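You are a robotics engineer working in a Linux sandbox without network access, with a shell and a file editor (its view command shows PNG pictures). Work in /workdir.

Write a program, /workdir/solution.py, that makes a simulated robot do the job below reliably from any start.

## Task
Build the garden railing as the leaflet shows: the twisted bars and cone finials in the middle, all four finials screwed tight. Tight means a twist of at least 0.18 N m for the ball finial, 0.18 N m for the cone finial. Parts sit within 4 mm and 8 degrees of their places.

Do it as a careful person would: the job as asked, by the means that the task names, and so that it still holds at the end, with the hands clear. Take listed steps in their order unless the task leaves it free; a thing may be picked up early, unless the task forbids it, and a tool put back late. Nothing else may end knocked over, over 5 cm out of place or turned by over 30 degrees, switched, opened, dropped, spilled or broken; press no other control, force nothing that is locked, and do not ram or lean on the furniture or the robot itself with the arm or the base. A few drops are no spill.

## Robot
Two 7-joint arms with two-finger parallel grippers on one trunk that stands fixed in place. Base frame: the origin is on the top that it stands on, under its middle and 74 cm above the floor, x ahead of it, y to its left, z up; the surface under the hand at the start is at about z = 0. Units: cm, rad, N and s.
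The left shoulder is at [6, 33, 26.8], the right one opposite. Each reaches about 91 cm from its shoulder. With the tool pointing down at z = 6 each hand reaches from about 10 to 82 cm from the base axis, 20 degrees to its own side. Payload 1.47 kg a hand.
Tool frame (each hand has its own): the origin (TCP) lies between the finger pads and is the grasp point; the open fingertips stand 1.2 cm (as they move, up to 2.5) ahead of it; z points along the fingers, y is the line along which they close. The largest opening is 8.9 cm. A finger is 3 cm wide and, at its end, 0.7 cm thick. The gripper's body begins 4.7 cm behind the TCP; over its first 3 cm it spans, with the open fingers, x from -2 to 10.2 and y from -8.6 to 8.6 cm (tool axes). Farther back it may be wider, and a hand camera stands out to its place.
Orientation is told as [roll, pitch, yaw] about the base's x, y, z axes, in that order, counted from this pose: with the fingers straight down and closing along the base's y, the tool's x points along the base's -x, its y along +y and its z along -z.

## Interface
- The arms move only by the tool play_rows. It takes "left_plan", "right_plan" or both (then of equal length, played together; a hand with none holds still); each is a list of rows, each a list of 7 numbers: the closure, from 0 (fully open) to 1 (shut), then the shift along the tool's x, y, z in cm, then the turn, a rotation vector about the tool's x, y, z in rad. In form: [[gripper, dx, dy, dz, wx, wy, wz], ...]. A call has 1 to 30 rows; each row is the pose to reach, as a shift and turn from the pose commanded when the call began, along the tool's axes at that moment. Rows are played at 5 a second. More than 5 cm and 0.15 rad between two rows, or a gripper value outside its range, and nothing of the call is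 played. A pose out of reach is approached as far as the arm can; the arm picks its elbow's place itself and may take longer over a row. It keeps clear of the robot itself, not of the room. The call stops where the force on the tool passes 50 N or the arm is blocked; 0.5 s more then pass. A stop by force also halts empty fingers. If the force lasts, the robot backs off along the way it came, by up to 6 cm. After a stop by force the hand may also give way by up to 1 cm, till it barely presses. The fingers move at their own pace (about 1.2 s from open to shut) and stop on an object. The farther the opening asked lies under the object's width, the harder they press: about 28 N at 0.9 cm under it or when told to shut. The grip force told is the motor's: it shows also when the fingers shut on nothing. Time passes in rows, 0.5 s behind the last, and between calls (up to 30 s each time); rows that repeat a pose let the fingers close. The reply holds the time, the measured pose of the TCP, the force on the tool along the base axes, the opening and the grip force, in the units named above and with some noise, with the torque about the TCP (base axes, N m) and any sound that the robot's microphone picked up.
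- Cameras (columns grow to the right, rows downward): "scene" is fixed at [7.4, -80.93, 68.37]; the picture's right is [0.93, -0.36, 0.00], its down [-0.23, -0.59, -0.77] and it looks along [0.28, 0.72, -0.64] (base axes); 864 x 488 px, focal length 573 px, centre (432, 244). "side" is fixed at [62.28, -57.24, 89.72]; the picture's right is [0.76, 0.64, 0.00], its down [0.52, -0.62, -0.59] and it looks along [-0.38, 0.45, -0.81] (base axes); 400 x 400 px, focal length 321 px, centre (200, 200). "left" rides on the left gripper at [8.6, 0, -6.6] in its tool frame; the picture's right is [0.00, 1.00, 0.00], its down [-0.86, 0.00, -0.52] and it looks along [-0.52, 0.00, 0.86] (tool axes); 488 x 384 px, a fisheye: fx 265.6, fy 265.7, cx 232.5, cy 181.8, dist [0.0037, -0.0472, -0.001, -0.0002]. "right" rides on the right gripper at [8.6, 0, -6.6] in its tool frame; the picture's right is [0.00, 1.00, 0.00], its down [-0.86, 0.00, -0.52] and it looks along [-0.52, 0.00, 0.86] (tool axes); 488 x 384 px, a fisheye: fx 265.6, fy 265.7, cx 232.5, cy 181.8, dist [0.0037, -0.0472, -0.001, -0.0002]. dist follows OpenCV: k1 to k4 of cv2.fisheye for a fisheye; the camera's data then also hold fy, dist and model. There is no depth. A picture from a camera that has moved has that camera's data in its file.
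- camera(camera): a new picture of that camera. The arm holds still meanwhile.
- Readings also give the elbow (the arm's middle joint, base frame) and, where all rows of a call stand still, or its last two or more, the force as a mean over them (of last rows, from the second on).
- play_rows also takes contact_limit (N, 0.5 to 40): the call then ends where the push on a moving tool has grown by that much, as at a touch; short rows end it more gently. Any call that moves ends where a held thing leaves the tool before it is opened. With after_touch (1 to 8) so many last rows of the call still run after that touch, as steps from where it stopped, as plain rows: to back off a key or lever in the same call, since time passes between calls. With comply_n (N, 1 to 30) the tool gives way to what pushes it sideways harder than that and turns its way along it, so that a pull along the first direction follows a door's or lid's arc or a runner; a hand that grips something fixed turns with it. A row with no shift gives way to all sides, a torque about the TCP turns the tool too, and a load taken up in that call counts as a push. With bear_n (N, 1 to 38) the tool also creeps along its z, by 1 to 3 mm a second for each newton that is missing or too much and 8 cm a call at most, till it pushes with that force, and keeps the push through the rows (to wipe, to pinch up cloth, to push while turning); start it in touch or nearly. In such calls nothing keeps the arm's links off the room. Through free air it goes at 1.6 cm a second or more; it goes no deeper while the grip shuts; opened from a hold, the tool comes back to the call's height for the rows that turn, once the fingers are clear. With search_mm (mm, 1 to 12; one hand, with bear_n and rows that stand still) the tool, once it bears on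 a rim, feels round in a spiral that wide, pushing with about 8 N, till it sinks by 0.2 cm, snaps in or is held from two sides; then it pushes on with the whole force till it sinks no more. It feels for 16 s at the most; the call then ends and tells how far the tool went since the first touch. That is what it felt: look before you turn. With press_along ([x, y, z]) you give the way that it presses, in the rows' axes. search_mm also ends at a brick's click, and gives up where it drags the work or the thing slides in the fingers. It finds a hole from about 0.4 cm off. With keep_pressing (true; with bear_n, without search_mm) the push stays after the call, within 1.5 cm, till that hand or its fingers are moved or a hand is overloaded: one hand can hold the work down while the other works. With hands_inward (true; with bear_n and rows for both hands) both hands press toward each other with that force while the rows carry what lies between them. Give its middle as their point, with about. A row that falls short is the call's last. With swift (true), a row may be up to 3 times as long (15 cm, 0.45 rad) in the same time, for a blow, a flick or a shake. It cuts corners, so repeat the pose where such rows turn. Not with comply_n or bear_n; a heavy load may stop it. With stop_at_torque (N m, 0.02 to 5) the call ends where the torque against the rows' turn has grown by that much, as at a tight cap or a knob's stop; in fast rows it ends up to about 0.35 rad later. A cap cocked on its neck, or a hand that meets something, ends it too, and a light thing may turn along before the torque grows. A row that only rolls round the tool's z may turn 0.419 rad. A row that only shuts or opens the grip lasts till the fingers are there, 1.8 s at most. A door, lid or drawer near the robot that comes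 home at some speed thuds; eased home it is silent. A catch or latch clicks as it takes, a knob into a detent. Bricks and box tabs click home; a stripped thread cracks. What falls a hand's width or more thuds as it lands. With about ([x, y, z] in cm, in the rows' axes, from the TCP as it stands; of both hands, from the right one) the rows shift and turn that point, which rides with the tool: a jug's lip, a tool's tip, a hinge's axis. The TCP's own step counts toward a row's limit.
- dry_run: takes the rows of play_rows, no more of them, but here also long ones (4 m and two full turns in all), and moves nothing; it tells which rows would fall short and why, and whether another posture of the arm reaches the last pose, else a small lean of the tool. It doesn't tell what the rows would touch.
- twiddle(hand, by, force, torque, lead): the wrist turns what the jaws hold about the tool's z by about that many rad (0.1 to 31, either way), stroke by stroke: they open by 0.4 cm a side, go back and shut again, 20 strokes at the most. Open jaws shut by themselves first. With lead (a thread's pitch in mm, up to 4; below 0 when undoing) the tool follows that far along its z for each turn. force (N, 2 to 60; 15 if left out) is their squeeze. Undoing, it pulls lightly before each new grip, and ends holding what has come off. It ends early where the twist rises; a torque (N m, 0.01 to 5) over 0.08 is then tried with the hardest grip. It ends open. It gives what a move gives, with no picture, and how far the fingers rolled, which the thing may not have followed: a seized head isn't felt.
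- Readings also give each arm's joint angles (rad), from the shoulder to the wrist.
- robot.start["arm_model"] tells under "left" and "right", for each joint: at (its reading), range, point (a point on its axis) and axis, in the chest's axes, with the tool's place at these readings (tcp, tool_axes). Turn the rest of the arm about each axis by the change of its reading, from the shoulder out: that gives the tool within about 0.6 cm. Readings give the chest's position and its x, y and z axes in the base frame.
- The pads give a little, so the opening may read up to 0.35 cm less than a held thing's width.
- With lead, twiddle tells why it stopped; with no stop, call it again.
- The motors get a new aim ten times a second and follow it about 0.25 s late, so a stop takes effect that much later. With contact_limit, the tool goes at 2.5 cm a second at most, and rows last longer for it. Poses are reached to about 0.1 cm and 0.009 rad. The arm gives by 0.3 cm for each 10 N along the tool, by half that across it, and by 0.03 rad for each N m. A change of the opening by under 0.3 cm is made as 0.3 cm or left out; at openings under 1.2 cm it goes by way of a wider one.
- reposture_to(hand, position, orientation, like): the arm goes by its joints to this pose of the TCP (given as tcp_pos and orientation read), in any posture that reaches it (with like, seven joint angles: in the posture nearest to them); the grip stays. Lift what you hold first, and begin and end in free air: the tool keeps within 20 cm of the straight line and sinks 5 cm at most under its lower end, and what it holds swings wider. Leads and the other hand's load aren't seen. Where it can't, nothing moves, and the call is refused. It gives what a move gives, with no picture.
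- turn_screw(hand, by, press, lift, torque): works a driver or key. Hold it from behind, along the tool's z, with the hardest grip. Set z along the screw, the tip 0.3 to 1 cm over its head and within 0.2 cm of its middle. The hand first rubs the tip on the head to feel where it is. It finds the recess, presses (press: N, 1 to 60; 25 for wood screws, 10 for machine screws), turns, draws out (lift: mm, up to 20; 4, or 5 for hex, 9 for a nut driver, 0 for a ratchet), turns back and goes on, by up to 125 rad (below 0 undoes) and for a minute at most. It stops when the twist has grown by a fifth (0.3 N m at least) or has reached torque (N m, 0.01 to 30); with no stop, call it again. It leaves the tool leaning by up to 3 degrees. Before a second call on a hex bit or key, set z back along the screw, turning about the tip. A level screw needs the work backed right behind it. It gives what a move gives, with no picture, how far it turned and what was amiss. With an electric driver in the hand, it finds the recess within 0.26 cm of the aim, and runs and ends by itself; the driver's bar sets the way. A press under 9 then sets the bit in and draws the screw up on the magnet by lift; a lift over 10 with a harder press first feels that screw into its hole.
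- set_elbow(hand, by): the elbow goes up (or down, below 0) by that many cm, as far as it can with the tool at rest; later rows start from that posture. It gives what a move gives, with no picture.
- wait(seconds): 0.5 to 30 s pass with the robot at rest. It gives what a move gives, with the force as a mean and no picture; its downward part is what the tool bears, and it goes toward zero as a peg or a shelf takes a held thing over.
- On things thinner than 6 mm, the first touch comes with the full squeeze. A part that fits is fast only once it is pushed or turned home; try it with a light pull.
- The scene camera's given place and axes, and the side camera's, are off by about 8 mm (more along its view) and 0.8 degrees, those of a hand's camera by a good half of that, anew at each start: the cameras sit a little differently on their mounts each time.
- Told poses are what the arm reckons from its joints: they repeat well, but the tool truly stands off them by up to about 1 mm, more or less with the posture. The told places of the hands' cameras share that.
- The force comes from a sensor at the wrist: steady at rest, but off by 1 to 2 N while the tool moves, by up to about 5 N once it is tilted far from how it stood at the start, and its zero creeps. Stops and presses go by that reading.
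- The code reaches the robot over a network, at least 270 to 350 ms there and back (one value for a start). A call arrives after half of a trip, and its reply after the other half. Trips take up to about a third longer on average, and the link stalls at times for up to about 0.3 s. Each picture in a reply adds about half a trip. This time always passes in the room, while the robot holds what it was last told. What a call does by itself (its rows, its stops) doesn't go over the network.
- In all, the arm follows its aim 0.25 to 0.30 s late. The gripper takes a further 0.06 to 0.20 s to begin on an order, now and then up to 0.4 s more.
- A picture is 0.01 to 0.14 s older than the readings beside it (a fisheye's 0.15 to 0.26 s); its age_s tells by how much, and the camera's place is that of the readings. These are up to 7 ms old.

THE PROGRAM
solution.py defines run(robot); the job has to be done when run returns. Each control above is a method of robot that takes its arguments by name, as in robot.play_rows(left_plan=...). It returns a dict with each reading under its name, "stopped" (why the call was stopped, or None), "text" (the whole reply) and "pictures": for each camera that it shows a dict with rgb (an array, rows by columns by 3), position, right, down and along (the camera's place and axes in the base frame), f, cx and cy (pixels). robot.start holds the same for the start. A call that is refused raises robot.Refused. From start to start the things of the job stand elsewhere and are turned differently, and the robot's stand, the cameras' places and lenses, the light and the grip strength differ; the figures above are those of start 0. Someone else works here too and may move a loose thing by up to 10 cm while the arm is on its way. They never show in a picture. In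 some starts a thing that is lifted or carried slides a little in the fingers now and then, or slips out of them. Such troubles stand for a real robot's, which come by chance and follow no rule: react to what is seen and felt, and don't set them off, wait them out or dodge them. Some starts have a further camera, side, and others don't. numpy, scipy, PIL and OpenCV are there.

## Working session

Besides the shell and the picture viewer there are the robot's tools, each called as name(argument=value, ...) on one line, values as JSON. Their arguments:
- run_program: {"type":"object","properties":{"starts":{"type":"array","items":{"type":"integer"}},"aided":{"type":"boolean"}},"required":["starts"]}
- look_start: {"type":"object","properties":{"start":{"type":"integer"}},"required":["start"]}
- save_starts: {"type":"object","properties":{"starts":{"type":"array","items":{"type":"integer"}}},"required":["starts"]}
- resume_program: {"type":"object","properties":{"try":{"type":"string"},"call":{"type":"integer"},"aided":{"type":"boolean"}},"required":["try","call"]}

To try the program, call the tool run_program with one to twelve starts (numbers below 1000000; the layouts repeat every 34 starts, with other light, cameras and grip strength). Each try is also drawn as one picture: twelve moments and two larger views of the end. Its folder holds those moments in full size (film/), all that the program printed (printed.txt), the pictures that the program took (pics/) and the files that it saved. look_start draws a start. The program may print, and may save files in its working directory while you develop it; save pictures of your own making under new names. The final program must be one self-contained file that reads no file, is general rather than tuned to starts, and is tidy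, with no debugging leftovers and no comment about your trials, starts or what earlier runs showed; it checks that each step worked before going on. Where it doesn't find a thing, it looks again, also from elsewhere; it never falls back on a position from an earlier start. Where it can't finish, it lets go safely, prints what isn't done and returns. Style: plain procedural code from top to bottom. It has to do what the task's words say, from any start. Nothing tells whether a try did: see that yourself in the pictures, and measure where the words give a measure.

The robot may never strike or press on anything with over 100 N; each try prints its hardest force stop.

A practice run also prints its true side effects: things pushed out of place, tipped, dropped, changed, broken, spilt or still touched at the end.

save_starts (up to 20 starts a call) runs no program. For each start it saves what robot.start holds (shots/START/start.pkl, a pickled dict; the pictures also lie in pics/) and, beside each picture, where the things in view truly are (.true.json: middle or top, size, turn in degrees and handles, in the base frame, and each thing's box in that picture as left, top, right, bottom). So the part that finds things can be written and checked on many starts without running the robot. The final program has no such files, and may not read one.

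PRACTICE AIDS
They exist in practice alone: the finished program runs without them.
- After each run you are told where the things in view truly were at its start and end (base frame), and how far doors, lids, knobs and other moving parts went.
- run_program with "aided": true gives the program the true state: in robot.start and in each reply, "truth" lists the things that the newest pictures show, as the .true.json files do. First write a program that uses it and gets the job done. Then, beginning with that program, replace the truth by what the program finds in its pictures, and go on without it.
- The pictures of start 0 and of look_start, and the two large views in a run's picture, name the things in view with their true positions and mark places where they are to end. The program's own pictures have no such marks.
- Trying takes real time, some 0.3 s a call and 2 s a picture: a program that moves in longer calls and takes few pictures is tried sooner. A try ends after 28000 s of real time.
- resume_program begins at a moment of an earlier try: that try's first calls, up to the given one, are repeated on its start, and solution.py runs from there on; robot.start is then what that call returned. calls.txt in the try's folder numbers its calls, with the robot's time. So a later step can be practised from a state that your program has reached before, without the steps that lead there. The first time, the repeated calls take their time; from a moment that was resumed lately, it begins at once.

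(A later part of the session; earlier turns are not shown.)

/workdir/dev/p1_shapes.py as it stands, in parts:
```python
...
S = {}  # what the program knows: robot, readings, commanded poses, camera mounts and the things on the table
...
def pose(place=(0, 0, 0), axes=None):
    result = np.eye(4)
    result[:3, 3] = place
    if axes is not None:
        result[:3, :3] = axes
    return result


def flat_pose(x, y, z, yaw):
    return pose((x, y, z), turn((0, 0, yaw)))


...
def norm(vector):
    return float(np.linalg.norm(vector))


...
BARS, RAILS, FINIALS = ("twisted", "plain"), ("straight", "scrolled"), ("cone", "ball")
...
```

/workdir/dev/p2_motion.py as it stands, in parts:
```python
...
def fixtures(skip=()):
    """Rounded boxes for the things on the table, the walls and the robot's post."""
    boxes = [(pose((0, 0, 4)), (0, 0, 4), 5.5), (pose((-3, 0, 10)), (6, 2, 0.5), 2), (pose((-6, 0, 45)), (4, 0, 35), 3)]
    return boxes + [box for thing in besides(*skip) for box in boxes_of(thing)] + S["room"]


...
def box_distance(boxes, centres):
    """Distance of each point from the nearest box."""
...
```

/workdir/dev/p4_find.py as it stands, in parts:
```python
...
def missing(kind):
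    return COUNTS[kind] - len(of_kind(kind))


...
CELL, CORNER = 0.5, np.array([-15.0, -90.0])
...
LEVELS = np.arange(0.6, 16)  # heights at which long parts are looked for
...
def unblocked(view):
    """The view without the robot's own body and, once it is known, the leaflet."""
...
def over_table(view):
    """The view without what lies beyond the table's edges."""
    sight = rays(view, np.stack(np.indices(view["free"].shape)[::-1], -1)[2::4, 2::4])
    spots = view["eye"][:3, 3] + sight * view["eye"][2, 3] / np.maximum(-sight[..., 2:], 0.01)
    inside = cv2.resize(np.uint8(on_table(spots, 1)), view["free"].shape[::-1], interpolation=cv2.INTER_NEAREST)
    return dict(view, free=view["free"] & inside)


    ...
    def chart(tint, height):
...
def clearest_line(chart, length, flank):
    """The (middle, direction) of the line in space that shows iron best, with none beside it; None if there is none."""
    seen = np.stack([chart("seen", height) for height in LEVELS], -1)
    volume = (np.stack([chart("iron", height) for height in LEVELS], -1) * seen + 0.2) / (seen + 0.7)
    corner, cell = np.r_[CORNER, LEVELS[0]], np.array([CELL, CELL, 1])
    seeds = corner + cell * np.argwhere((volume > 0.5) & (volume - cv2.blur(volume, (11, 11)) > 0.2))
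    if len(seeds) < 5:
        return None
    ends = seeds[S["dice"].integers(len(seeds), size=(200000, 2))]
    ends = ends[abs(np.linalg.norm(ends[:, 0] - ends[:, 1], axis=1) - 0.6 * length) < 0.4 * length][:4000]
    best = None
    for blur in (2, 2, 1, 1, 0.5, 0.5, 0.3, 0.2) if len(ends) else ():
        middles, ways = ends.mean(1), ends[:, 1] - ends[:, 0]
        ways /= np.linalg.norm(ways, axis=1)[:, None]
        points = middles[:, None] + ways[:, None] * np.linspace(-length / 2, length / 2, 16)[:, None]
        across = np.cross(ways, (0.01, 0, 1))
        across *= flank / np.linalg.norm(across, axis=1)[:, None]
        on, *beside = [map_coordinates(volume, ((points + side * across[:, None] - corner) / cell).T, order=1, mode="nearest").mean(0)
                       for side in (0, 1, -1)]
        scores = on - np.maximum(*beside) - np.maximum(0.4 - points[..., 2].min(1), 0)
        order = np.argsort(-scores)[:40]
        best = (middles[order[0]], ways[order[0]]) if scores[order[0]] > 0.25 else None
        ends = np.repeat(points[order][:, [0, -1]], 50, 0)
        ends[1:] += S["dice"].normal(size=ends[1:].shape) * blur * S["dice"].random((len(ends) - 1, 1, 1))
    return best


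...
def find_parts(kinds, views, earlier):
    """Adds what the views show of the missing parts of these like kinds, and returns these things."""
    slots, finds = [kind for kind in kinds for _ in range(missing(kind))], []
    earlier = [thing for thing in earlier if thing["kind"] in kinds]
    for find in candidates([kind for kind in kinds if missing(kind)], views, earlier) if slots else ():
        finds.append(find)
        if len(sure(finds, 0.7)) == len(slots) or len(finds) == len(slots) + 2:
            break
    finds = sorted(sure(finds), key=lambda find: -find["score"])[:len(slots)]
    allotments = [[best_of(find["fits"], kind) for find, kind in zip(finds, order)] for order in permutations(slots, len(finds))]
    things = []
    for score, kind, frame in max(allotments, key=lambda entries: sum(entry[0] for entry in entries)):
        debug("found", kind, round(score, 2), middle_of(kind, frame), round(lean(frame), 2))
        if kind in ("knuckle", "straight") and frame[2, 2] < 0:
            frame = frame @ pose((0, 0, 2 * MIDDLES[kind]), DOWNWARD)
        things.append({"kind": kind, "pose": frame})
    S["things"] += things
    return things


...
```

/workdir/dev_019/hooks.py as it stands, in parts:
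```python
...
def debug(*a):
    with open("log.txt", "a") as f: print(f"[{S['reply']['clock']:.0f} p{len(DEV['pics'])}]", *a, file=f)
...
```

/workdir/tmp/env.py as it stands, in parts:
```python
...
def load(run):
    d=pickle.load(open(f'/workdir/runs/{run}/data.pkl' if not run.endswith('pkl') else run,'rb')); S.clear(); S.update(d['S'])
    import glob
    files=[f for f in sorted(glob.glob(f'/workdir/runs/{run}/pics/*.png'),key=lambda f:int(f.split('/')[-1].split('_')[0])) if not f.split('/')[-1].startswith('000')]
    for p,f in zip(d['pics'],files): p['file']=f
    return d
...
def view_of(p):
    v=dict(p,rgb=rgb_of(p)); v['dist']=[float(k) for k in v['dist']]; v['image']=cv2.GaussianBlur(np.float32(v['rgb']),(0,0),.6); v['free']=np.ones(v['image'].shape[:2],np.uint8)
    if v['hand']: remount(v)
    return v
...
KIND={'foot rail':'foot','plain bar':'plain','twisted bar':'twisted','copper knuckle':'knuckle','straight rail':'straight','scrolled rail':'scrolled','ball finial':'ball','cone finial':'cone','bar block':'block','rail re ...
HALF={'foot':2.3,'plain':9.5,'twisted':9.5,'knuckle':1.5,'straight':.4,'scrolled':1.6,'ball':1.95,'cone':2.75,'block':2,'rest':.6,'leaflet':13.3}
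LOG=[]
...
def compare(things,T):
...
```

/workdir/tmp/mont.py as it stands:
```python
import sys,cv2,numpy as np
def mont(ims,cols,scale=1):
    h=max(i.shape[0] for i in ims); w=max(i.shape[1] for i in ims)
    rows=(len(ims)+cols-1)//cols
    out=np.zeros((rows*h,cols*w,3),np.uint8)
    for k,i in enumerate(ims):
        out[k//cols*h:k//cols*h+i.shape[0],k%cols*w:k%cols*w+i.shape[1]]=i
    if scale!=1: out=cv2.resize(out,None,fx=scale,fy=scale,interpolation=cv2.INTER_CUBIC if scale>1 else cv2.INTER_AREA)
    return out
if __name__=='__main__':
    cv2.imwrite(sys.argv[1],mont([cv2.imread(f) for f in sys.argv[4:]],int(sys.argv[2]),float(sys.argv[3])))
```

View /workdir/tmp/a.png

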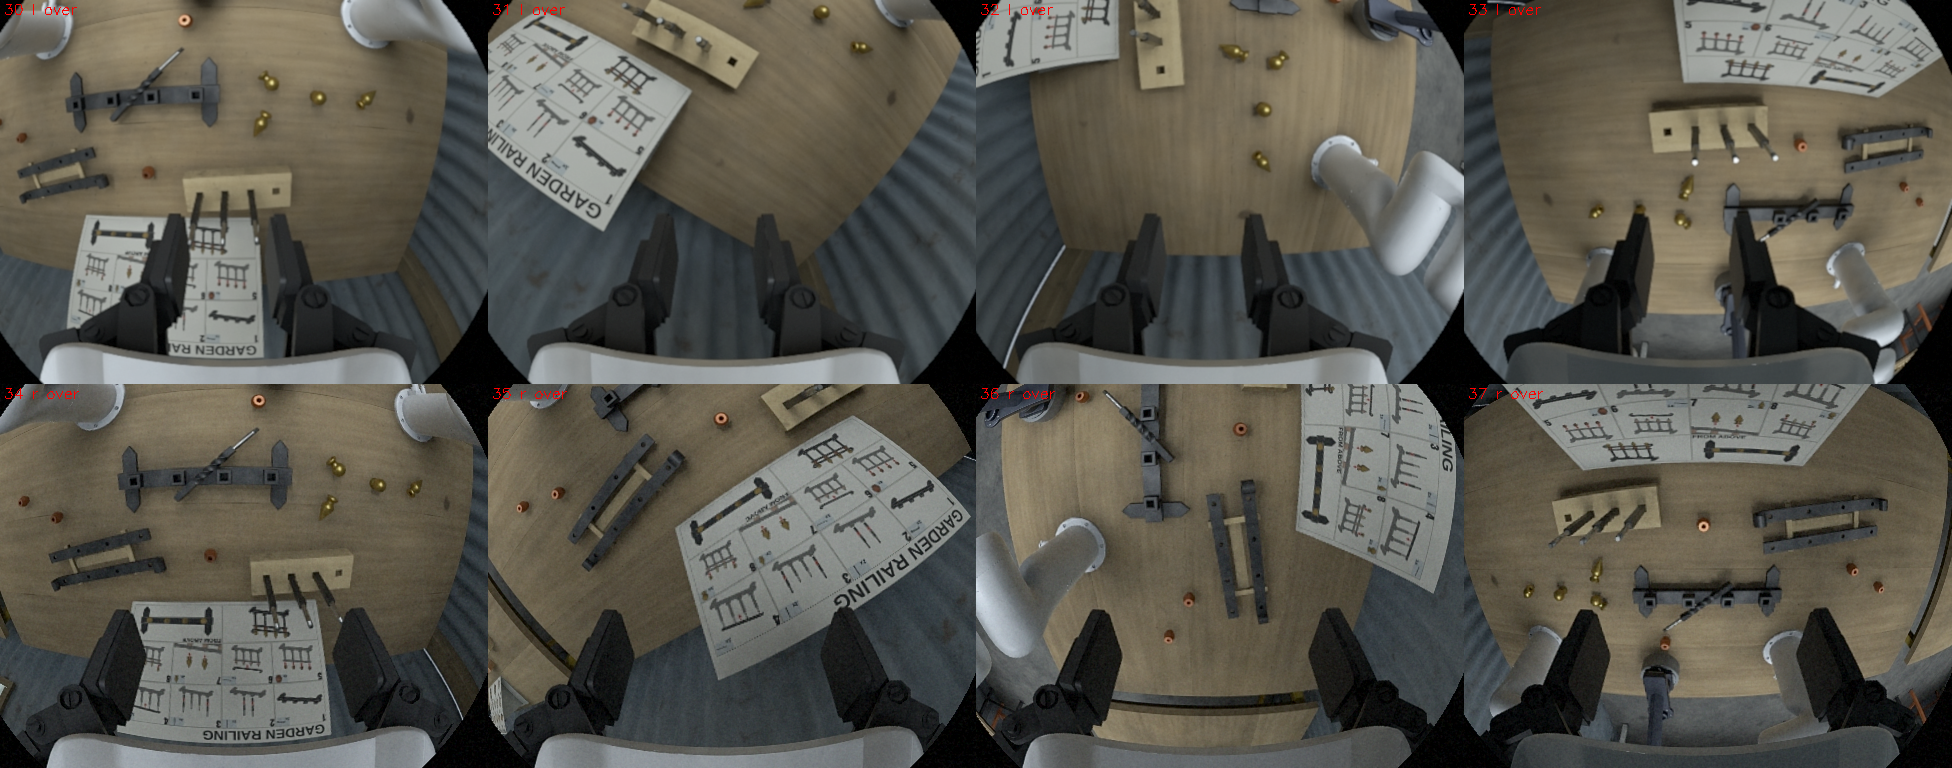

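```bash
cd /workdir; cat > tmp/f7.py <<'E'
exec(open('/workdir/tmp/env.py').read())
CASES=[('013_start137',171),('013_start140',75),('013_start141',130),('013_start145',65),('013_start157',79),('013_start158',82),('014_start139',40),('014_start144',35),('014_start158',45),
('016_start187',29),('016_start192',44),('016_start195',77),('017_start204',23),('017_start206',32),('017_start209',23),('017_start209',41),('017_start212',23),('017_start212',41),('017_start215',23),('017_start215',41),
('018_start216',74),('018_start216',116),('018_start219',35),('018_start219',57),('018_start222',35),('018_start225',67),('018_start225',113),('018_start225',172),('019_start1043',30),('019_start1044',32),('019_start1044',77),('019_start241',93),('019_start242',30),('019_start242',67),('019_start242',196)]
import os
if os.path.exists('/workdir/tmp/patch.py') and 'p' in sys.argv[2]: exec(open('/workdir/tmp/patch.py').read())
sel=eval(sys.argv[1])
for ci in sel:
    if ci>=len(CASES): break
    run,k=CASES[ci]; d=load(run); P=d['pics'][k:k+8]
    S.update(doubts=[],failed=[],busy='left',dice=np.random.default_rng(0),mount={p['hand']:p['mount'] for p in P},hold=None)
    T=[]
    for p in P:
        for t in p['truth'] or []:
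            if not any(u['name']==t['name'] and norm(np.array(u['centre'])-t['centre'])<1 for u in T): T.append(t)
    views=[view_of(p) for p in P]
    things=[t for t in S['things'] if t['kind']=='leaflet']; want=[]
    for t in T:
        kind=KIND[t['name']]; c=np.array(t['centre'])
        if kind=='leaflet': continue
        if kind in BARS and t['tilt']>8: want.append(t); continue
        if t['tilt']>8: continue
        th={'kind':kind,'pose':flat_pose(c[0],c[1],c[2]-HALF[kind],np.radians(t['yaw']))}
        if kind in('foot','block'): th['pose'][2,3]=0; S[kind]=th
        things.append(th)
    S['things']=things
    for kind in BARS:
        while missing(kind)>sum(KIND[t['name']]==kind for t in want): S['things'].append({'kind':kind,'pose':pose((0,0,-500))})
    LOG.clear(); t0=time.time()
    got=find_parts(BARS,[over_table(unblocked(v)) for v in views],())
    R=compare(got,want)
    print(ci,run,k,[(t['centre'],t['tilt']) for t in want],'|',' ; '.join(r[1] for r in R),'| MISS'*(len(got)<len(want)),[round(float(l[2]),2) for l in LOG if l[0]=='found'],'n',sum(l[0]=='identify' for l in LOG),round(time.time()-t0),flush=True)
    if 'v' in sys.argv[2]:
        for l in LOG: print('   ',*l)
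E
(python3 tmp/f7.py "range(0,40,2)" x > tmp/o1.txt 2>&1 &  python3 tmp/f7.py "range(1,40,2)" x > tmp/o2.txt 2>&1; wait); cat tmp/o1.txt tmp/o2.txt | sort -n | cut -c1-250
```

```text
0 013_start137 171 [([37.2, -1.0, 2.8], 76)] | twi e0.1,0.0 t76/76  [0.79] n 1 2
1 013_start140 75 [([48.9, 4.4, 0.7], 90)] | twi e0.1,0.0 t90/90  [0.69] n 3 8
2 013_start141 130 [([24.4, -2.2, 1.0], 87), ([38.9, 27.8, 4.7], 90)] | twi e0.1,-0.0 t91/90 ; pla e0.1,0.0 t87/87  [0.78, 0.73] n 2 4
3 013_start145 65 [([31.0, -0.4, 3.2], 90)] | pla e0.1,0.1 t90/90  [0.73] n 3 5
4 013_start157 79 [([41.0, 18.1, 4.6], 90)] | pla e0.1,0.1 t91/90  [0.79] n 1 1
5 013_start158 82 [([38.7, 9.7, 4.7], 90)] | twi e0.1,0.0 t90/90  [0.8] n 1 3
6 014_start139 40 [([43.7, 15.1, 12.1], 18)] | twi e0.0,0.1 t18/18  [0.7] n 1 2
7 014_start144 35 [([45.7, 12.8, 3.2], 108)] | BAD twi e2.6,0.5 t74/108  [0.68] n 3 7
8 014_start158 45 [([42.5, 12.3, 4.6], 90)] | pla e0.1,-0.1 t90/90  [0.78] n 1 1
9 016_start187 29 [([48.7, 20.4, 2.8], 105)] | twi e0.1,0.2 t106/105  [0.72] n 1 2
10 016_start192 44 [([42.3, 0.2, 2.7], 104)] | pla e0.1,0.1 t104/104  [0.75] n 1 1
11 016_start195 77 [([49.4, 40.9, 4.6], 90)] | pla e0.1,-0.1 t88/90  [0.78] n 3 4
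12 017_start204 23 [([27.5, -5.5, 2.2], 101)] | BAD twi e1.0,0.4 t78/101  [0.63] n 3 8
13 017_start206 32 [([16.3, -8.5, 0.7], 90), ([37.3, -12.6, 1.8], 83)] | twi e0.1,0.1 t82/83 ; twi e0.0,0.0 t90/90  [0.83, 0.81] n 2 6
14 017_start209 23 [([34.6, 2.6, 0.7], 90)] | twi e0.1,0.0 t90/90  [0.78] n 1 4
15 017_start209 41 [([34.6, 2.6, 0.7], 90), ([31.0, -18.5, 3.1], 107), ([37.2, -27.1, 1.7], 98)] | twi e0.1,0.0 t90/90 ; pla e0.0,0.2 t99/98 ; BAD twi e1.8,-2.4 t90/107  [0.77, 0.78, 0.63] n 5 10
16 017_start212 23 [([24.5, -5.5, 2.6], 104)] | twi e0.0,0.2 t105/104  [0.74] n 1 2
17 017_start212 41 [([24.5, -5.5, 2.6], 104), ([23.0, 11.1, 0.7], 90), ([16.1, 0.2, 3.2], 74)] | twi e0.0,0.0 t90/90 ; BAD pla e6.9,10.1 t20/74 | MISS [0.78, 0.53] n 5 9
18 017_start215 23 [([31.2, -10.7, 2.4], 79)] | twi e0.1,0.1 t79/79  [0.79] n 1 2
19 017_start215 41 [([31.2, -10.7, 2.4], 79), ([41.1, -30.0, 2.4], 79)] | pla e0.1,-0.1 t79/79 ; twi e0.1,0.1 t78/79  [0.82, 0.72] n 2 4
20 018_start216 74 [([31.8, -12.0, 0.7], 90)] | twi e0.1,0.0 t90/90  [0.79] n 1 4
21 018_start216 116 [([27.1, 11.1, 0.6], 90), ([31.8, -12.0, 0.7], 90)] | BAD twi/pla e0.1,0.1 t90/90 ; BAD pla/twi e5.6,-0.1 t90/90  [0.8, 0.77] n 2 4
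22 018_start219 35 [([35.9, -21.5, 2.3], 79)] | twi e0.1,0.2 t78/79  [0.78] n 1 2
23 018_start219 57 [([29.1, -4.8, 0.7], 90)] | twi e0.1,0.0 t90/90  [0.88] n 1 3
24 018_start222 35 [([24.8, 0.2, 1.2], 95)] |  | MISS [] n 3 7
25 018_start225 67 [([38.5, -9.0, 2.5], 79)] | twi e0.1,-0.1 t79/79  [0.77] n 1 2
26 018_start225 113 [([27.0, 0.8, 0.7], 90)] | BAD twi e5.4,12.6 t46/90  [0.65] n 3 8
27 018_start225 172 [([18.4, 5.4, 0.7], 90)] | BAD twi e0.7,0.5 t93/90  [0.75] n 1 3
28 019_start1043 30 [([31.0, -21.5, 0.7], 90)] | BAD twi e5.4,0.0 t90/90  [0.76] n 1 3
29 019_start1044 32 [([31.1, -5.1, 0.7], 90)] | BAD twi e4.8,0.0 t90/90  [0.8] n 2 7
30 019_start1044 77 [([48.4, 16.0, 0.7], 90)] | twi e0.2,0.0 t90/90  [0.78] n 1 4
31 019_start241 93 [([-66.6, -29.9, -73.3], 90), ([0.6, -10.0, 2.8], 105)] | BAD pla e15.5,11.6 t103/105 ; BAD twi/pla e44.3,7.9 t31/105  [0.55, 0.53] n 4 7
32 019_start242 30 [([21.2, -9.4, 3.3], 90)] | BAD twi e31.8,-2.6 t90/90  [0.62] n 3 8
33 019_start242 67 [([21.2, -9.4, 3.3], 90)] | BAD twi e30.8,-2.6 t90/90  [0.59] n 3 7
34 019_start242 196 [([19.1, -7.8, 4.0], 69)] | twi e0.1,0.1 t68/69  [0.7] n 1 2
```

```bash
cd /workdir; cat > tmp/patch.py <<'E'
def clearest_line(chart, length, flank):
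    """The (middle, direction) of the line in space that shows iron best, with none beside it; None if there is none."""
    seen = np.stack([chart("seen", height) for height in LEVELS], -1)
    volume = (np.stack([chart("iron", height) for height in LEVELS], -1) * seen + 0.2) / (seen + 0.7)
    corner, cell = np.r_[CORNER, LEVELS[0]], np.array([CELL, CELL, 1])
    seeds = corner + cell * np.argwhere((volume > 0.5) & (volume - cv2.blur(volume, (11, 11)) > 0.2))
    seeds = seeds[box_distance(fixtures(), seeds) > 0]
    if len(seeds) < 5:
        return None
    ends = seeds[S["dice"].integers(len(seeds), size=(400000, 2))]
    ends = ends[abs(np.linalg.norm(ends[:, 0] - ends[:, 1], axis=1) - 0.6 * length) < 0.4 * length][:8000]
    best = None
    for blur in (2, 2, 1, 1, 0.5, 0.5, 0.3, 0.2) if len(ends) else ():
        middles, ways = ends.mean(1), ends[:, 1] - ends[:, 0]
        ways /= np.linalg.norm(ways, axis=1)[:, None]
        points = middles[:, None] + ways[:, None] * np.linspace(-length / 2, length / 2, 16)[:, None]
        across = np.cross(ways, (0.01, 0, 1))
        across *= flank / np.linalg.norm(across, axis=1)[:, None]
        on, *beside = [map_coordinates(volume, ((points + side * across[:, None] - corner) / cell).T, order=1, mode="nearest").mean(0)
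                       for side in (0, 1, -1)]
        room, low = box_distance(fixtures(), points), points[..., 2].min(1)
        scores = on - np.maximum(*beside) - np.maximum(0.4 - low, 0) - 0.5 * (room < 0).mean(1)
        scores -= 0.15 * abs(ways[:, 2]) + 0.05 * np.maximum(np.minimum(room.min(1), low) - 1.2, 0)
        order = np.argsort(-scores)[:40]
        best = (middles[order[0]], ways[order[0]]) if scores[order[0]] > 0.15 else None
        ends = np.repeat(points[order][:, [0, -1]], 50, 0)
        ends[1:] += S["dice"].normal(size=ends[1:].shape) * blur * S["dice"].random((len(ends) - 1, 1, 1))
    debug('line',scores.max(),best)
    return best
E
sed -i 's/len(finds) == len(slots) + 2:/len(finds) == len(slots) + 4:/' dev/p4_find.py
(python3 tmp/f7.py "[7,12,15,17,21,24,26]" pv > tmp/o1.txt 2>&1 &  python3 tmp/f7.py "[27,28,29,31,32,33]" pv > tmp/o2.txt 2>&1; wait); cat tmp/o1.txt tmp/o2.txt | cut -c1-200
```

```text
7 014_start144 35 [([45.7, 12.8, 3.2], 108)] | BAD twi e2.2,0.5 t73/108  [0.68] n 5 14
    line 0.6690168980721614 (array([46.891, 11.716,  2.304]), array([ 0.641, -0.731, -0.233]))
    identify [45.961 12.481  2.902] [-0.66   0.69   0.296] [('tw1.3', 0.68), ('tw1.3', 0.68), ('tw1.3', 0.68), ('tw1.3', 0.67), ('tw1.3', 0.66), ('tw1.3', 0.64)]
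    line 0.49913413456104266 (array([39.906, 26.863,  1.578]), array([-0.399,  0.917,  0.002]))
    identify [41.276 23.323  3.651] [-0.411  0.909  0.066] [('tw1.5', 0.5), ('tw1.5', 0.49), ('tw1.5', 0.48), ('tw1.5', 0.48), ('tw1.5', 0.47), ('tw1.6', 0.47)]
    line 0.2641598852242542 (array([ 8.167, -0.346,  6.726]), array([ 0.476, -0.389,  0.789]))
    identify [6.893 0.476 5.945] [ 0.532 -0.401  0.746] [('tw0.7', 0.34), ('tw0.7', 0.34), ('tw0.7', 0.34), ('tw0.8', 0.34), ('tw0.8', 0.34), ('tw0.7', 0.33)]
    line 0.20619140515665674 (array([12.247, 33.013,  6.217]), array([ 0.117, -0.625,  0.772]))
    identify [12.21  32.959  7.576] [ 0.082 -0.703  0.706] [('tw0.8', 0.6), ('tw0.8', 0.59), ('tw0.8', 0.56), ('tw0.8', 0.56), ('tw0.7', 0.54), ('tw0.7', 0.54)]
    line 0.1787600050315781 (array([11.088, -2.396,  8.716]), array([ 0.448, -0.185,  0.875]))
    identify [11.056 -2.392  9.604] [ 0.497 -0.144  0.856] [('tw0.5', 0.38), ('tw0.5', 0.38), ('tw0.5', 0.38), ('tw0.5', 0.36), ('tw0.5', 0.33), ('tw0.5', 0.32)]
    found twisted 0.68 [45.136 13.344  3.273] 1.27
12 017_start204 23 [([27.5, -5.5, 2.2], 101)] | BAD twi e26.8,10.5 t91/101  [0.85] n 4 11
    line 0.5872269840350934 (array([27.346, -7.366,  1.682]), array([-0.166, -0.972, -0.165]))
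    identify [27.522 -5.697  2.075] [0.164 0.964 0.208] [('tw1.4', 0.68), ('tw1.4', 0.68), ('tw1.4', 0.66), ('tw1.3', 0.62), ('tw1.3', 0.61), ('tw1.3', 0.6)]
    line 0.562696635723114 (array([46.5 , 35.75,  2.6 ]), array([0., 1., 0.]))
    identify [46.439 35.132  0.75 ] [-0.012 -1.     0.   ] [('tw1.6', 0.63), ('tw1.6', 0.63), ('tw1.6', 0.63), ('tw1.6', 0.63), ('tw1.6', 0.63), ('tw1.6', 0.62)]
    line 0.18852147094501284 (array([12.292, 33.058,  5.448]), array([-0.126,  0.661, -0.74 ]))
    identify [12.203 32.683  5.79 ] [ 0.107 -0.62   0.777] [('tw0.7', 0.62), ('tw0.7', 0.59), ('tw0.7', 0.59), ('tw0.7', 0.56), ('tw0.8', 0.52), ('tw0.7', 0.51)]
    line 0.17028993368148804 (array([ 1.  , -9.75, 12.6 ]), array([ 0., -1.,  0.]))
    identify [ 0.665 -8.975 12.757] [ 0.021  1.    -0.011] [('tw1.6', 0.85), ('tw1.6', 0.85), ('tw1.6', 0.84), ('tw1.6', 0.82), ('tw1.6', 0.81), ('tw1.6', 0.81)]
    found twisted 0.85 [ 0.692 -7.725 12.743] 1.58
15 017_start209 41 [([34.6, 2.6, 0.7], 90), ([31.0, -18.5, 3.1], 107), ([37.2, -27.1, 1.7], 98)] | twi e0.1,0.0 t90/90 ; BAD pla e0.9,0.2 t84/98 ; BAD twi e6.2,-2.4 t90/107  [0.77, 0.69, 0.58] n 7 17
    line 0.7075642662315543 (array([35.992,  5.21 ,  0.489]), array([ 0.447,  0.895, -0.   ]))
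    identify [35.845  5.001  0.6  ] [-0.439 -0.899 -0.   ] [('pl1.6', 0.8), ('pl1.6', 0.8), ('pl1.6', 0.8), ('pl1.6', 0.79), ('pl1.6', 0.78), ('pl1.6', 0.77)]
    line 0.6026211396829166 (array([ 35.995, -28.344,   1.612]), array([-0.767, -0.642, -0.001]))
    identify [ 35.739 -28.284   1.596] [0.764 0.636 0.111] [('pl1.5', 0.69), ('pl1.5', 0.69), ('pl1.5', 0.66), ('pl1.4', 0.66), ('pl1.7', 0.66), ('pl1.5', 0.65)]
    line 0.4917122812088207 (array([42.901, 24.591,  2.614]), array([-0.231,  0.973,  0.001]))
    identify [42.598 25.275  4.035] [ 0.225 -0.973  0.046] [('tw1.5', 0.46), ('tw1.5', 0.45), ('tw1.5', 0.45), ('pl1.5', 0.44), ('pl1.5', 0.44), ('pl1.5', 0.44)]
    line 0.323673564147582 (array([ 32.274, -19.783,   0.886]), array([ 0.31 , -0.95 ,  0.046]))
    identify [ 31.082 -16.144   0.75 ] [-0.334  0.943 -0.   ] [('pl1.6', 0.62), ('pl1.6', 0.62), ('pl1.6', 0.61), ('pl1.6', 0.6), ('pl1.6', 0.6), ('tw1.6', 0.58)]
    line 0.2776907907624164 (array([44.689, 19.872,  2.546]), array([ 0.193, -0.981,  0.   ]))
    identify [43.538 21.255  4.165] [-0.228  0.972 -0.048] [('tw1.6', 0.46), ('tw1.6', 0.46), ('tw1.6', 0.46), ('pl1.6', 0.45), ('tw1.6', 0.45), ('pl1.6', 0.44)]
    line 0.2561008037921484 (array([ 32.368, -21.8  ,   5.31 ]), array([-0.288,  0.589,  0.755]))
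    identify [ 33.066 -21.456   5.149] [-0.315  0.642  0.699] [('pl0.8', 0.28), ('pl0.8', 0.26), ('tw0.8', 0.23), ('pl0.8', 0.23), ('tw0.8', 0.22), ('pl0.8', 0.21)]
    line 0.22572126951725735 (array([32.631,  1.279,  4.823]), array([-0.288, -0.746, -0.601]))
    identify [32.118  0.989  4.829] [0.301 0.78  0.548] [('pl1.0', 0.42), ('tw1.0', 0.41), ('pl1.0', 0.41), ('tw1.0', 0.4), ('pl2.1', 0.39), ('pl1.0', 0.38)]
    found twisted 0.77 [35.303  3.855  0.75 ] 1.57
    found plain 0.69 [ 36.694 -27.488   1.734] 1.46
    found twisted 0.58 [ 30.229 -13.813   0.75 ] 1.57
17 017_start212 41 [([24.5, -5.5, 2.6], 104), ([23.0, 11.1, 0.7], 90), ([16.1, 0.2, 3.2], 74)] | pla e0.0,-0.1 t75/74 ; twi e0.1,0.0 t90/90 ; twi e0.0,0.2 t105/104  [0.83, 0.78, 0.74] n 3 7
    line 0.755070742686673 (array([25.375, 11.925,  0.51 ]), array([ 0.944,  0.329, -0.   ]))
    identify [25.65  12.012  0.75 ] [-0.946 -0.325  0.   ] [('tw1.6', 0.78), ('pl1.6', 0.77), ('pl1.6', 0.77), ('pl1.6', 0.77), ('tw1.6', 0.76), ('pl1.6', 0.76)]
    line 0.4868160609497963 (array([24.499, -3.072,  3.224]), array([-0.001,  0.976,  0.217]))
    identify [24.508 -2.865  3.566] [ 0.008 -0.966 -0.26 ] [('pl1.8', 0.76), ('pl1.8', 0.75), ('pl1.8', 0.75), ('pl1.8', 0.75), ('pl1.8', 0.75), ('tw1.8', 0.74)]
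    line 0.4490262243672678 (array([17.342,  4.121,  1.748]), array([-0.346, -0.92 ,  0.186]))
    identify [16.927  2.737  2.365] [-0.301 -0.916  0.265] [('pl1.3', 0.83), ('pl1.3', 0.83), ('pl1.3', 0.83), ('pl1.3', 0.82), ('tw1.3', 0.8), ('pl1.3', 0.8)]
    found plain 0.83 [16.55   1.592  2.696] 1.3
    found twisted 0.78 [24.468 11.606  0.75 ] 1.57
    found twisted 0.74 [24.497 -4.059  3.21 ] 1.83
21 018_start216 116 [([27.1, 11.1, 0.6], 90), ([31.8, -12.0, 0.7], 90)] | BAD twi/pla e0.1,0.1 t90/90 ; BAD pla/twi e5.6,-0.1 t90/90  [0.8, 0.77] n 2 5
    line 0.785173691529809 (array([29.78 , 11.962,  0.491]), array([-0.95 , -0.313,  0.   ]))
    identify [29.777 11.936  0.6  ] [-0.948 -0.319 -0.   ] [('pl1.6', 0.85), ('pl1.6', 0.85), ('pl1.6', 0.85), ('pl1.6', 0.85), ('pl1.6', 0.85), ('pl1.6', 0.85)]
    line 0.5900740441358878 (array([31.13 , -9.7  ,  0.433]), array([ 0.288, -0.958,  0.   ]))
    identify [31.123 -9.23   0.6  ] [-0.232  0.973 -0.   ] [('pl1.6', 0.77), ('pl1.6', 0.77), ('pl1.6', 0.77), ('pl1.6', 0.77), ('pl1.6', 0.77), ('pl1.6', 0.76)]
    found twisted 0.8 [28.639 11.546  0.75 ] 1.57
    found plain 0.77 [30.833 -8.015  0.6  ] 1.57
24 018_start222 35 [([24.8, 0.2, 1.2], 95)] | twi e0.2,-0.5 t90/95  [0.67] n 3 11
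    line 0.38015405735959773 (array([24.42 , -1.555,  0.464]), array([-0.089, -0.996,  0.002]))
    identify [24.669 -2.437  0.75 ] [ 0.092  0.996 -0.   ] [('tw1.6', 0.67), ('tw1.6', 0.65), ('tw1.6', 0.65), ('tw1.6', 0.64), ('tw1.6', 0.64), ('tw1.6', 0.64)]
    line 0.23156104318262308 (array([7.279, 1.502, 6.76 ]), array([0.22 , 0.095, 0.971]))
    identify [7.878 1.879 7.34 ] [0.203 0.089 0.975] [('tw0.2', 0.41), ('tw0.2', 0.41), ('tw0.2', 0.41), ('tw0.2', 0.4), ('tw0.2', 0.4), ('tw0.2', 0.38)]
    line 0.15220604674536162 (array([11.817, 34.277,  6.411]), array([-0.147,  0.566, -0.811]))
    identify [12.096 34.1    7.033] [ 0.1   -0.584  0.806] [('tw0.6', 0.48), ('tw0.6', 0.46), ('tw0.6', 0.46), ('tw0.6', 0.45), ('tw0.6', 0.43), ('tw0.6', 0.43)]
    line 0.1406992350298051 None
    found twisted 0.67 [24.784 -1.192  0.75 ] 1.57
26 018_start225 113 [([27.0, 0.8, 0.7], 90)] | twi e0.0,0.0 t90/90  [0.89] n 3 10
    line 0.47012678927316015 (array([22.507, -1.233, 13.777]), array([0.831, 0.042, 0.555]))
    identify [22.768 -1.381 13.925] [-0.837 -0.013 -0.547] [('tw2.1', 0.59), ('tw2.2', 0.58), ('tw1.0', 0.58), ('tw2.2', 0.57), ('tw1.0', 0.57), ('tw1.0', 0.56)]
    line 0.43021792635381984 (array([47.38 , 18.222,  1.631]), array([-0.292, -0.957, -0.   ]))
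    identify [47.277 17.497  3.374] [-0.307 -0.951 -0.035] [('tw1.6', 0.44), ('tw1.6', 0.44), ('tw1.6', 0.43), ('tw1.6', 0.43), ('tw1.6', 0.43), ('tw1.6', 0.43)]
    line 0.36263084642418386 (array([24.214,  0.527,  1.609]), array([-0.994, -0.113, -0.   ]))
    identify [24.257  0.448  0.75 ] [ 0.993  0.119 -0.   ] [('tw1.6', 0.89), ('tw1.6', 0.89), ('tw1.6', 0.86), ('tw1.6', 0.86), ('tw1.6', 0.86), ('tw1.6', 0.85)]
    found twisted 0.89 [25.498  0.597  0.75 ] 1.57
27 018_start225 172 [([18.4, 5.4, 0.7], 90)] | twi e0.1,0.5 t93/90  [0.76] n 1 3
    line 0.5030096375539558 (array([15.85 ,  4.319,  1.607]), array([ 0.948,  0.319, -0.   ]))
    identify [15.87   4.461  1.309] [ 0.944  0.325 -0.052] [('tw1.6', 0.76), ('tw1.6', 0.75), ('tw1.6', 0.74), ('tw1.6', 0.74), ('tw1.6', 0.74), ('tw1.6', 0.73)]
    found twisted 0.76 [17.05   4.867  1.245] 1.62
28 019_start1043 30 [([31.0, -21.5, 0.7], 90)] | BAD twi e5.5,0.0 t90/90  [0.76] n 1 4
    line 0.562772130269037 (array([ 33.476, -21.367,   0.534]), array([-0.998, -0.066,  0.002]))
    identify [ 33.722 -21.193   0.75 ] [ 0.997  0.078 -0.   ] [('tw1.6', 0.76), ('tw1.6', 0.75), ('tw1.6', 0.75), ('tw1.6', 0.75), ('tw1.6', 0.74), ('tw1.6', 0.74)]
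    found twisted 0.76 [ 34.969 -21.095   0.75 ] 1.57
29 019_start1044 32 [([31.1, -5.1, 0.7], 90)] | BAD twi e4.8,0.0 t90/90  [0.8] n 2 8
    line 0.644962405178458 (array([40.863, 10.734,  1.6  ]), array([ 0.287, -0.958,  0.001]))
    identify [41.042 10.358  0.75 ] [-0.295  0.955 -0.   ] [('tw1.6', 0.55), ('tw1.6', 0.55), ('tw1.6', 0.54), ('tw1.6', 0.54), ('tw1.6', 0.54), ('tw1.6', 0.54)]
    line 0.6417106307659478 (array([29.048, -5.648,  0.424]), array([-0.968, -0.253,  0.001]))
    identify [29.149 -5.626  0.75 ] [-0.969 -0.245  0.   ] [('tw1.6', 0.8), ('tw1.6', 0.8), ('tw1.6', 0.78), ('tw1.6', 0.78), ('tw1.6', 0.76), ('tw1.6', 0.75)]
    found twisted 0.8 [27.938 -5.933  0.75 ] 1.57
31 019_start241 93 [([-66.6, -29.9, -73.3], 90), ([0.6, -10.0, 2.8], 105)] | BAD twi/pla e3.7,1.3 t107/105 ; BAD pla e21.0,9.0 t92/105  [0.68, 0.64] n 6 15
    line 0.6413868391907926 (array([18.955, -8.386, 15.077]), array([0.97 , 0.094, 0.226]))
    identify [27.247 -7.873 17.056] [-0.971 -0.078 -0.226] [('pl1.8', 0.61), ('pl1.8', 0.58), ('tw1.8', 0.57), ('pl1.3', 0.57), ('pl1.8', 0.56), ('pl1.3', 0.56)]
    line 0.3458036178495656 (array([ 2.776, -9.582,  4.165]), array([-0.885, -0.088, -0.458]))
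    identify [ 5.194 -9.636  4.347] [-0.971 -0.073 -0.23 ] [('pl1.8', 0.73), ('pl1.9', 0.73), ('pl1.8', 0.73), ('pl1.8', 0.73), ('pl1.2', 0.72), ('pl1.3', 0.72)]
    line 0.3512599656698326 (array([18.591, -8.505, 12.044]), array([ 0.996,  0.002, -0.094]))
    identify [18.866 -8.831 11.947] [ 0.999 -0.025 -0.042] [('pl1.6', 0.64), ('pl1.6', 0.61), ('pl1.6', 0.61), ('pl1.6', 0.6), ('pl1.6', 0.59), ('pl1.6', 0.59)]
    line 0.3126108672849412 (array([48.756, 16.428,  2.691]), array([0.194, 0.981, 0.001]))
    identify [48.584 16.777  0.75 ] [0.093 0.996 0.   ] [('pl1.6', 0.43), ('pl1.6', 0.42), ('pl1.6', 0.42), ('tw1.6', 0.42), ('pl1.6', 0.42), ('tw1.6', 0.42)]
    line 0.28679282235567816 (array([62.114,  5.531,  1.778]), array([-1.   ,  0.027, -0.   ]))
    identify [62.572  4.905  0.6  ] [ 0.998 -0.057 -0.   ] [('pl1.6', 0.49), ('pl1.6', 0.48), ('pl1.6', 0.47), ('pl1.6', 0.47), ('pl1.6', 0.47), ('pl1.6', 0.46)]
    line 0.27396507554345295 (array([12.147, 34.743,  6.706]), array([ 0.12 , -0.517,  0.847]))
    identify [12.337 33.367  8.012] [ 0.122 -0.428  0.895] [('tw0.5', 0.59), ('tw0.4', 0.58), ('tw0.5', 0.58), ('tw0.4', 0.56), ('pl0.5', 0.52), ('pl0.5', 0.52)]
    found twisted 0.68 [ 5.726 -9.615  4.54 ] 1.86
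    found plain 0.64 [20.115 -8.862 11.895] 1.61
32 019_start242 30 [([21.2, -9.4, 3.3], 90)] | BAD twi e4.3,-2.4 t93/90  [0.64] n 5 16
    line 0.5301603768889166 (array([47.128,  6.535,  1.555]), array([-0.061,  0.998,  0.001]))
    identify [47.125  6.029  0.75 ] [-0.07   0.998  0.   ] [('tw1.6', 0.62), ('tw1.6', 0.62), ('tw1.6', 0.62), ('tw1.6', 0.61), ('tw1.6', 0.61), ('tw1.6', 0.6)]
    line 0.3776858663132535 (array([ 23.055, -11.288,   3.601]), array([ 0.679, -0.734, -0.001]))
    identify [ 23.085 -11.359   3.209] [-0.662  0.75  -0.017] [('tw1.6', 0.63), ('tw1.6', 0.59), ('tw1.6', 0.59), ('tw1.6', 0.59), ('tw1.5', 0.51), ('tw1.5', 0.49)]
    line 0.2918408194954879 (array([25.501, -6.88 ,  0.554]), array([-0.   , -1.   ,  0.002]))
    identify [25.428 -5.585  1.1  ] [-0.023 -0.998 -0.057] [('tw1.6', 0.64), ('tw1.6', 0.63), ('tw1.6', 0.63), ('tw1.6', 0.62), ('tw1.6', 0.61), ('tw1.6', 0.61)]
    line 0.26643624155714407 (array([7.588, 1.23 , 6.821]), array([-0.164, -0.003, -0.986]))
    identify [7.265 0.548 8.153] [0.146 0.028 0.989] [('tw0.1', 0.5), ('tw0.2', 0.48), ('tw0.2', 0.44), ('tw0.2', 0.42), ('tw0.2', 0.35), ('tw0.1', 0.28)]
    line 0.2111128255289138 (array([64.612, 13.03 ,  4.415]), array([-1.   , -0.011,  0.001]))
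    identify [63.468 12.705  4.459] [-0.999 -0.039  0.011] [('tw1.6', 0.41), ('tw1.6', 0.39), ('tw1.6', 0.37), ('tw1.6', 0.37), ('tw1.6', 0.31), ('tw1.6', 0.31)]
    found twisted 0.64 [25.399 -6.833  1.029] 1.63
33 019_start242 67 [([21.2, -9.4, 3.3], 90)] | twi e0.1,0.1 t90/90  [0.67] n 5 16
    line 0.503420454103957 (array([46.876,  8.945,  2.607]), array([ 0.058, -0.998, -0.001]))
    identify [46.846 10.124  0.75 ] [ 0.07  -0.998 -0.   ] [('tw1.6', 0.59), ('tw1.6', 0.58), ('tw1.6', 0.58), ('tw1.6', 0.57), ('tw1.6', 0.57), ('tw1.6', 0.57)]
    line 0.3787569743330265 (array([ 23.447, -11.498,   4.572]), array([-0.639,  0.769,  0.   ]))
    identify [ 23.046 -11.4     3.426] [-0.658  0.753 -0.003] [('tw1.6', 0.67), ('tw1.6', 0.66), ('tw1.6', 0.63), ('tw1.6', 0.63), ('tw1.5', 0.52), ('tw1.5', 0.5)]
    line 0.2694801986217499 (array([25.5, -7. ,  0.6]), array([0., 1., 0.]))
    identify [25.334 -5.611  0.75 ] [ 0.004 -1.    -0.   ] [('tw1.6', 0.62), ('tw1.6', 0.61), ('tw1.6', 0.6), ('tw1.6', 0.6), ('tw1.6', 0.6), ('tw1.6', 0.59)]
    line 0.21646678619762577 (array([7.643, 1.183, 6.857]), array([-0.131,  0.016, -0.991]))
    identify [7.612 1.405 7.395] [ 0.116 -0.016  0.993] [('tw0.1', 0.44), ('tw0.1', 0.4), ('tw0.1', 0.39), ('tw0.1', 0.39), ('tw0.1', 0.39), ('tw0.1', 0.36)]
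    line 0.217065846014874 (array([64.535, 13.034,  4.61 ]), array([-1.   , -0.009,  0.02 ]))
    identify [64.016 12.735  4.611] [ 0.995  0.098 -0.022] [('tw1.6', 0.37), ('tw1.6', 0.37), ('tw1.5', 0.37), ('tw1.6', 0.36), ('tw1.6', 0.35), ('tw1.6', 0.34)]
    found twisted 0.67 [ 22.224 -10.458   3.422] 1.57
```

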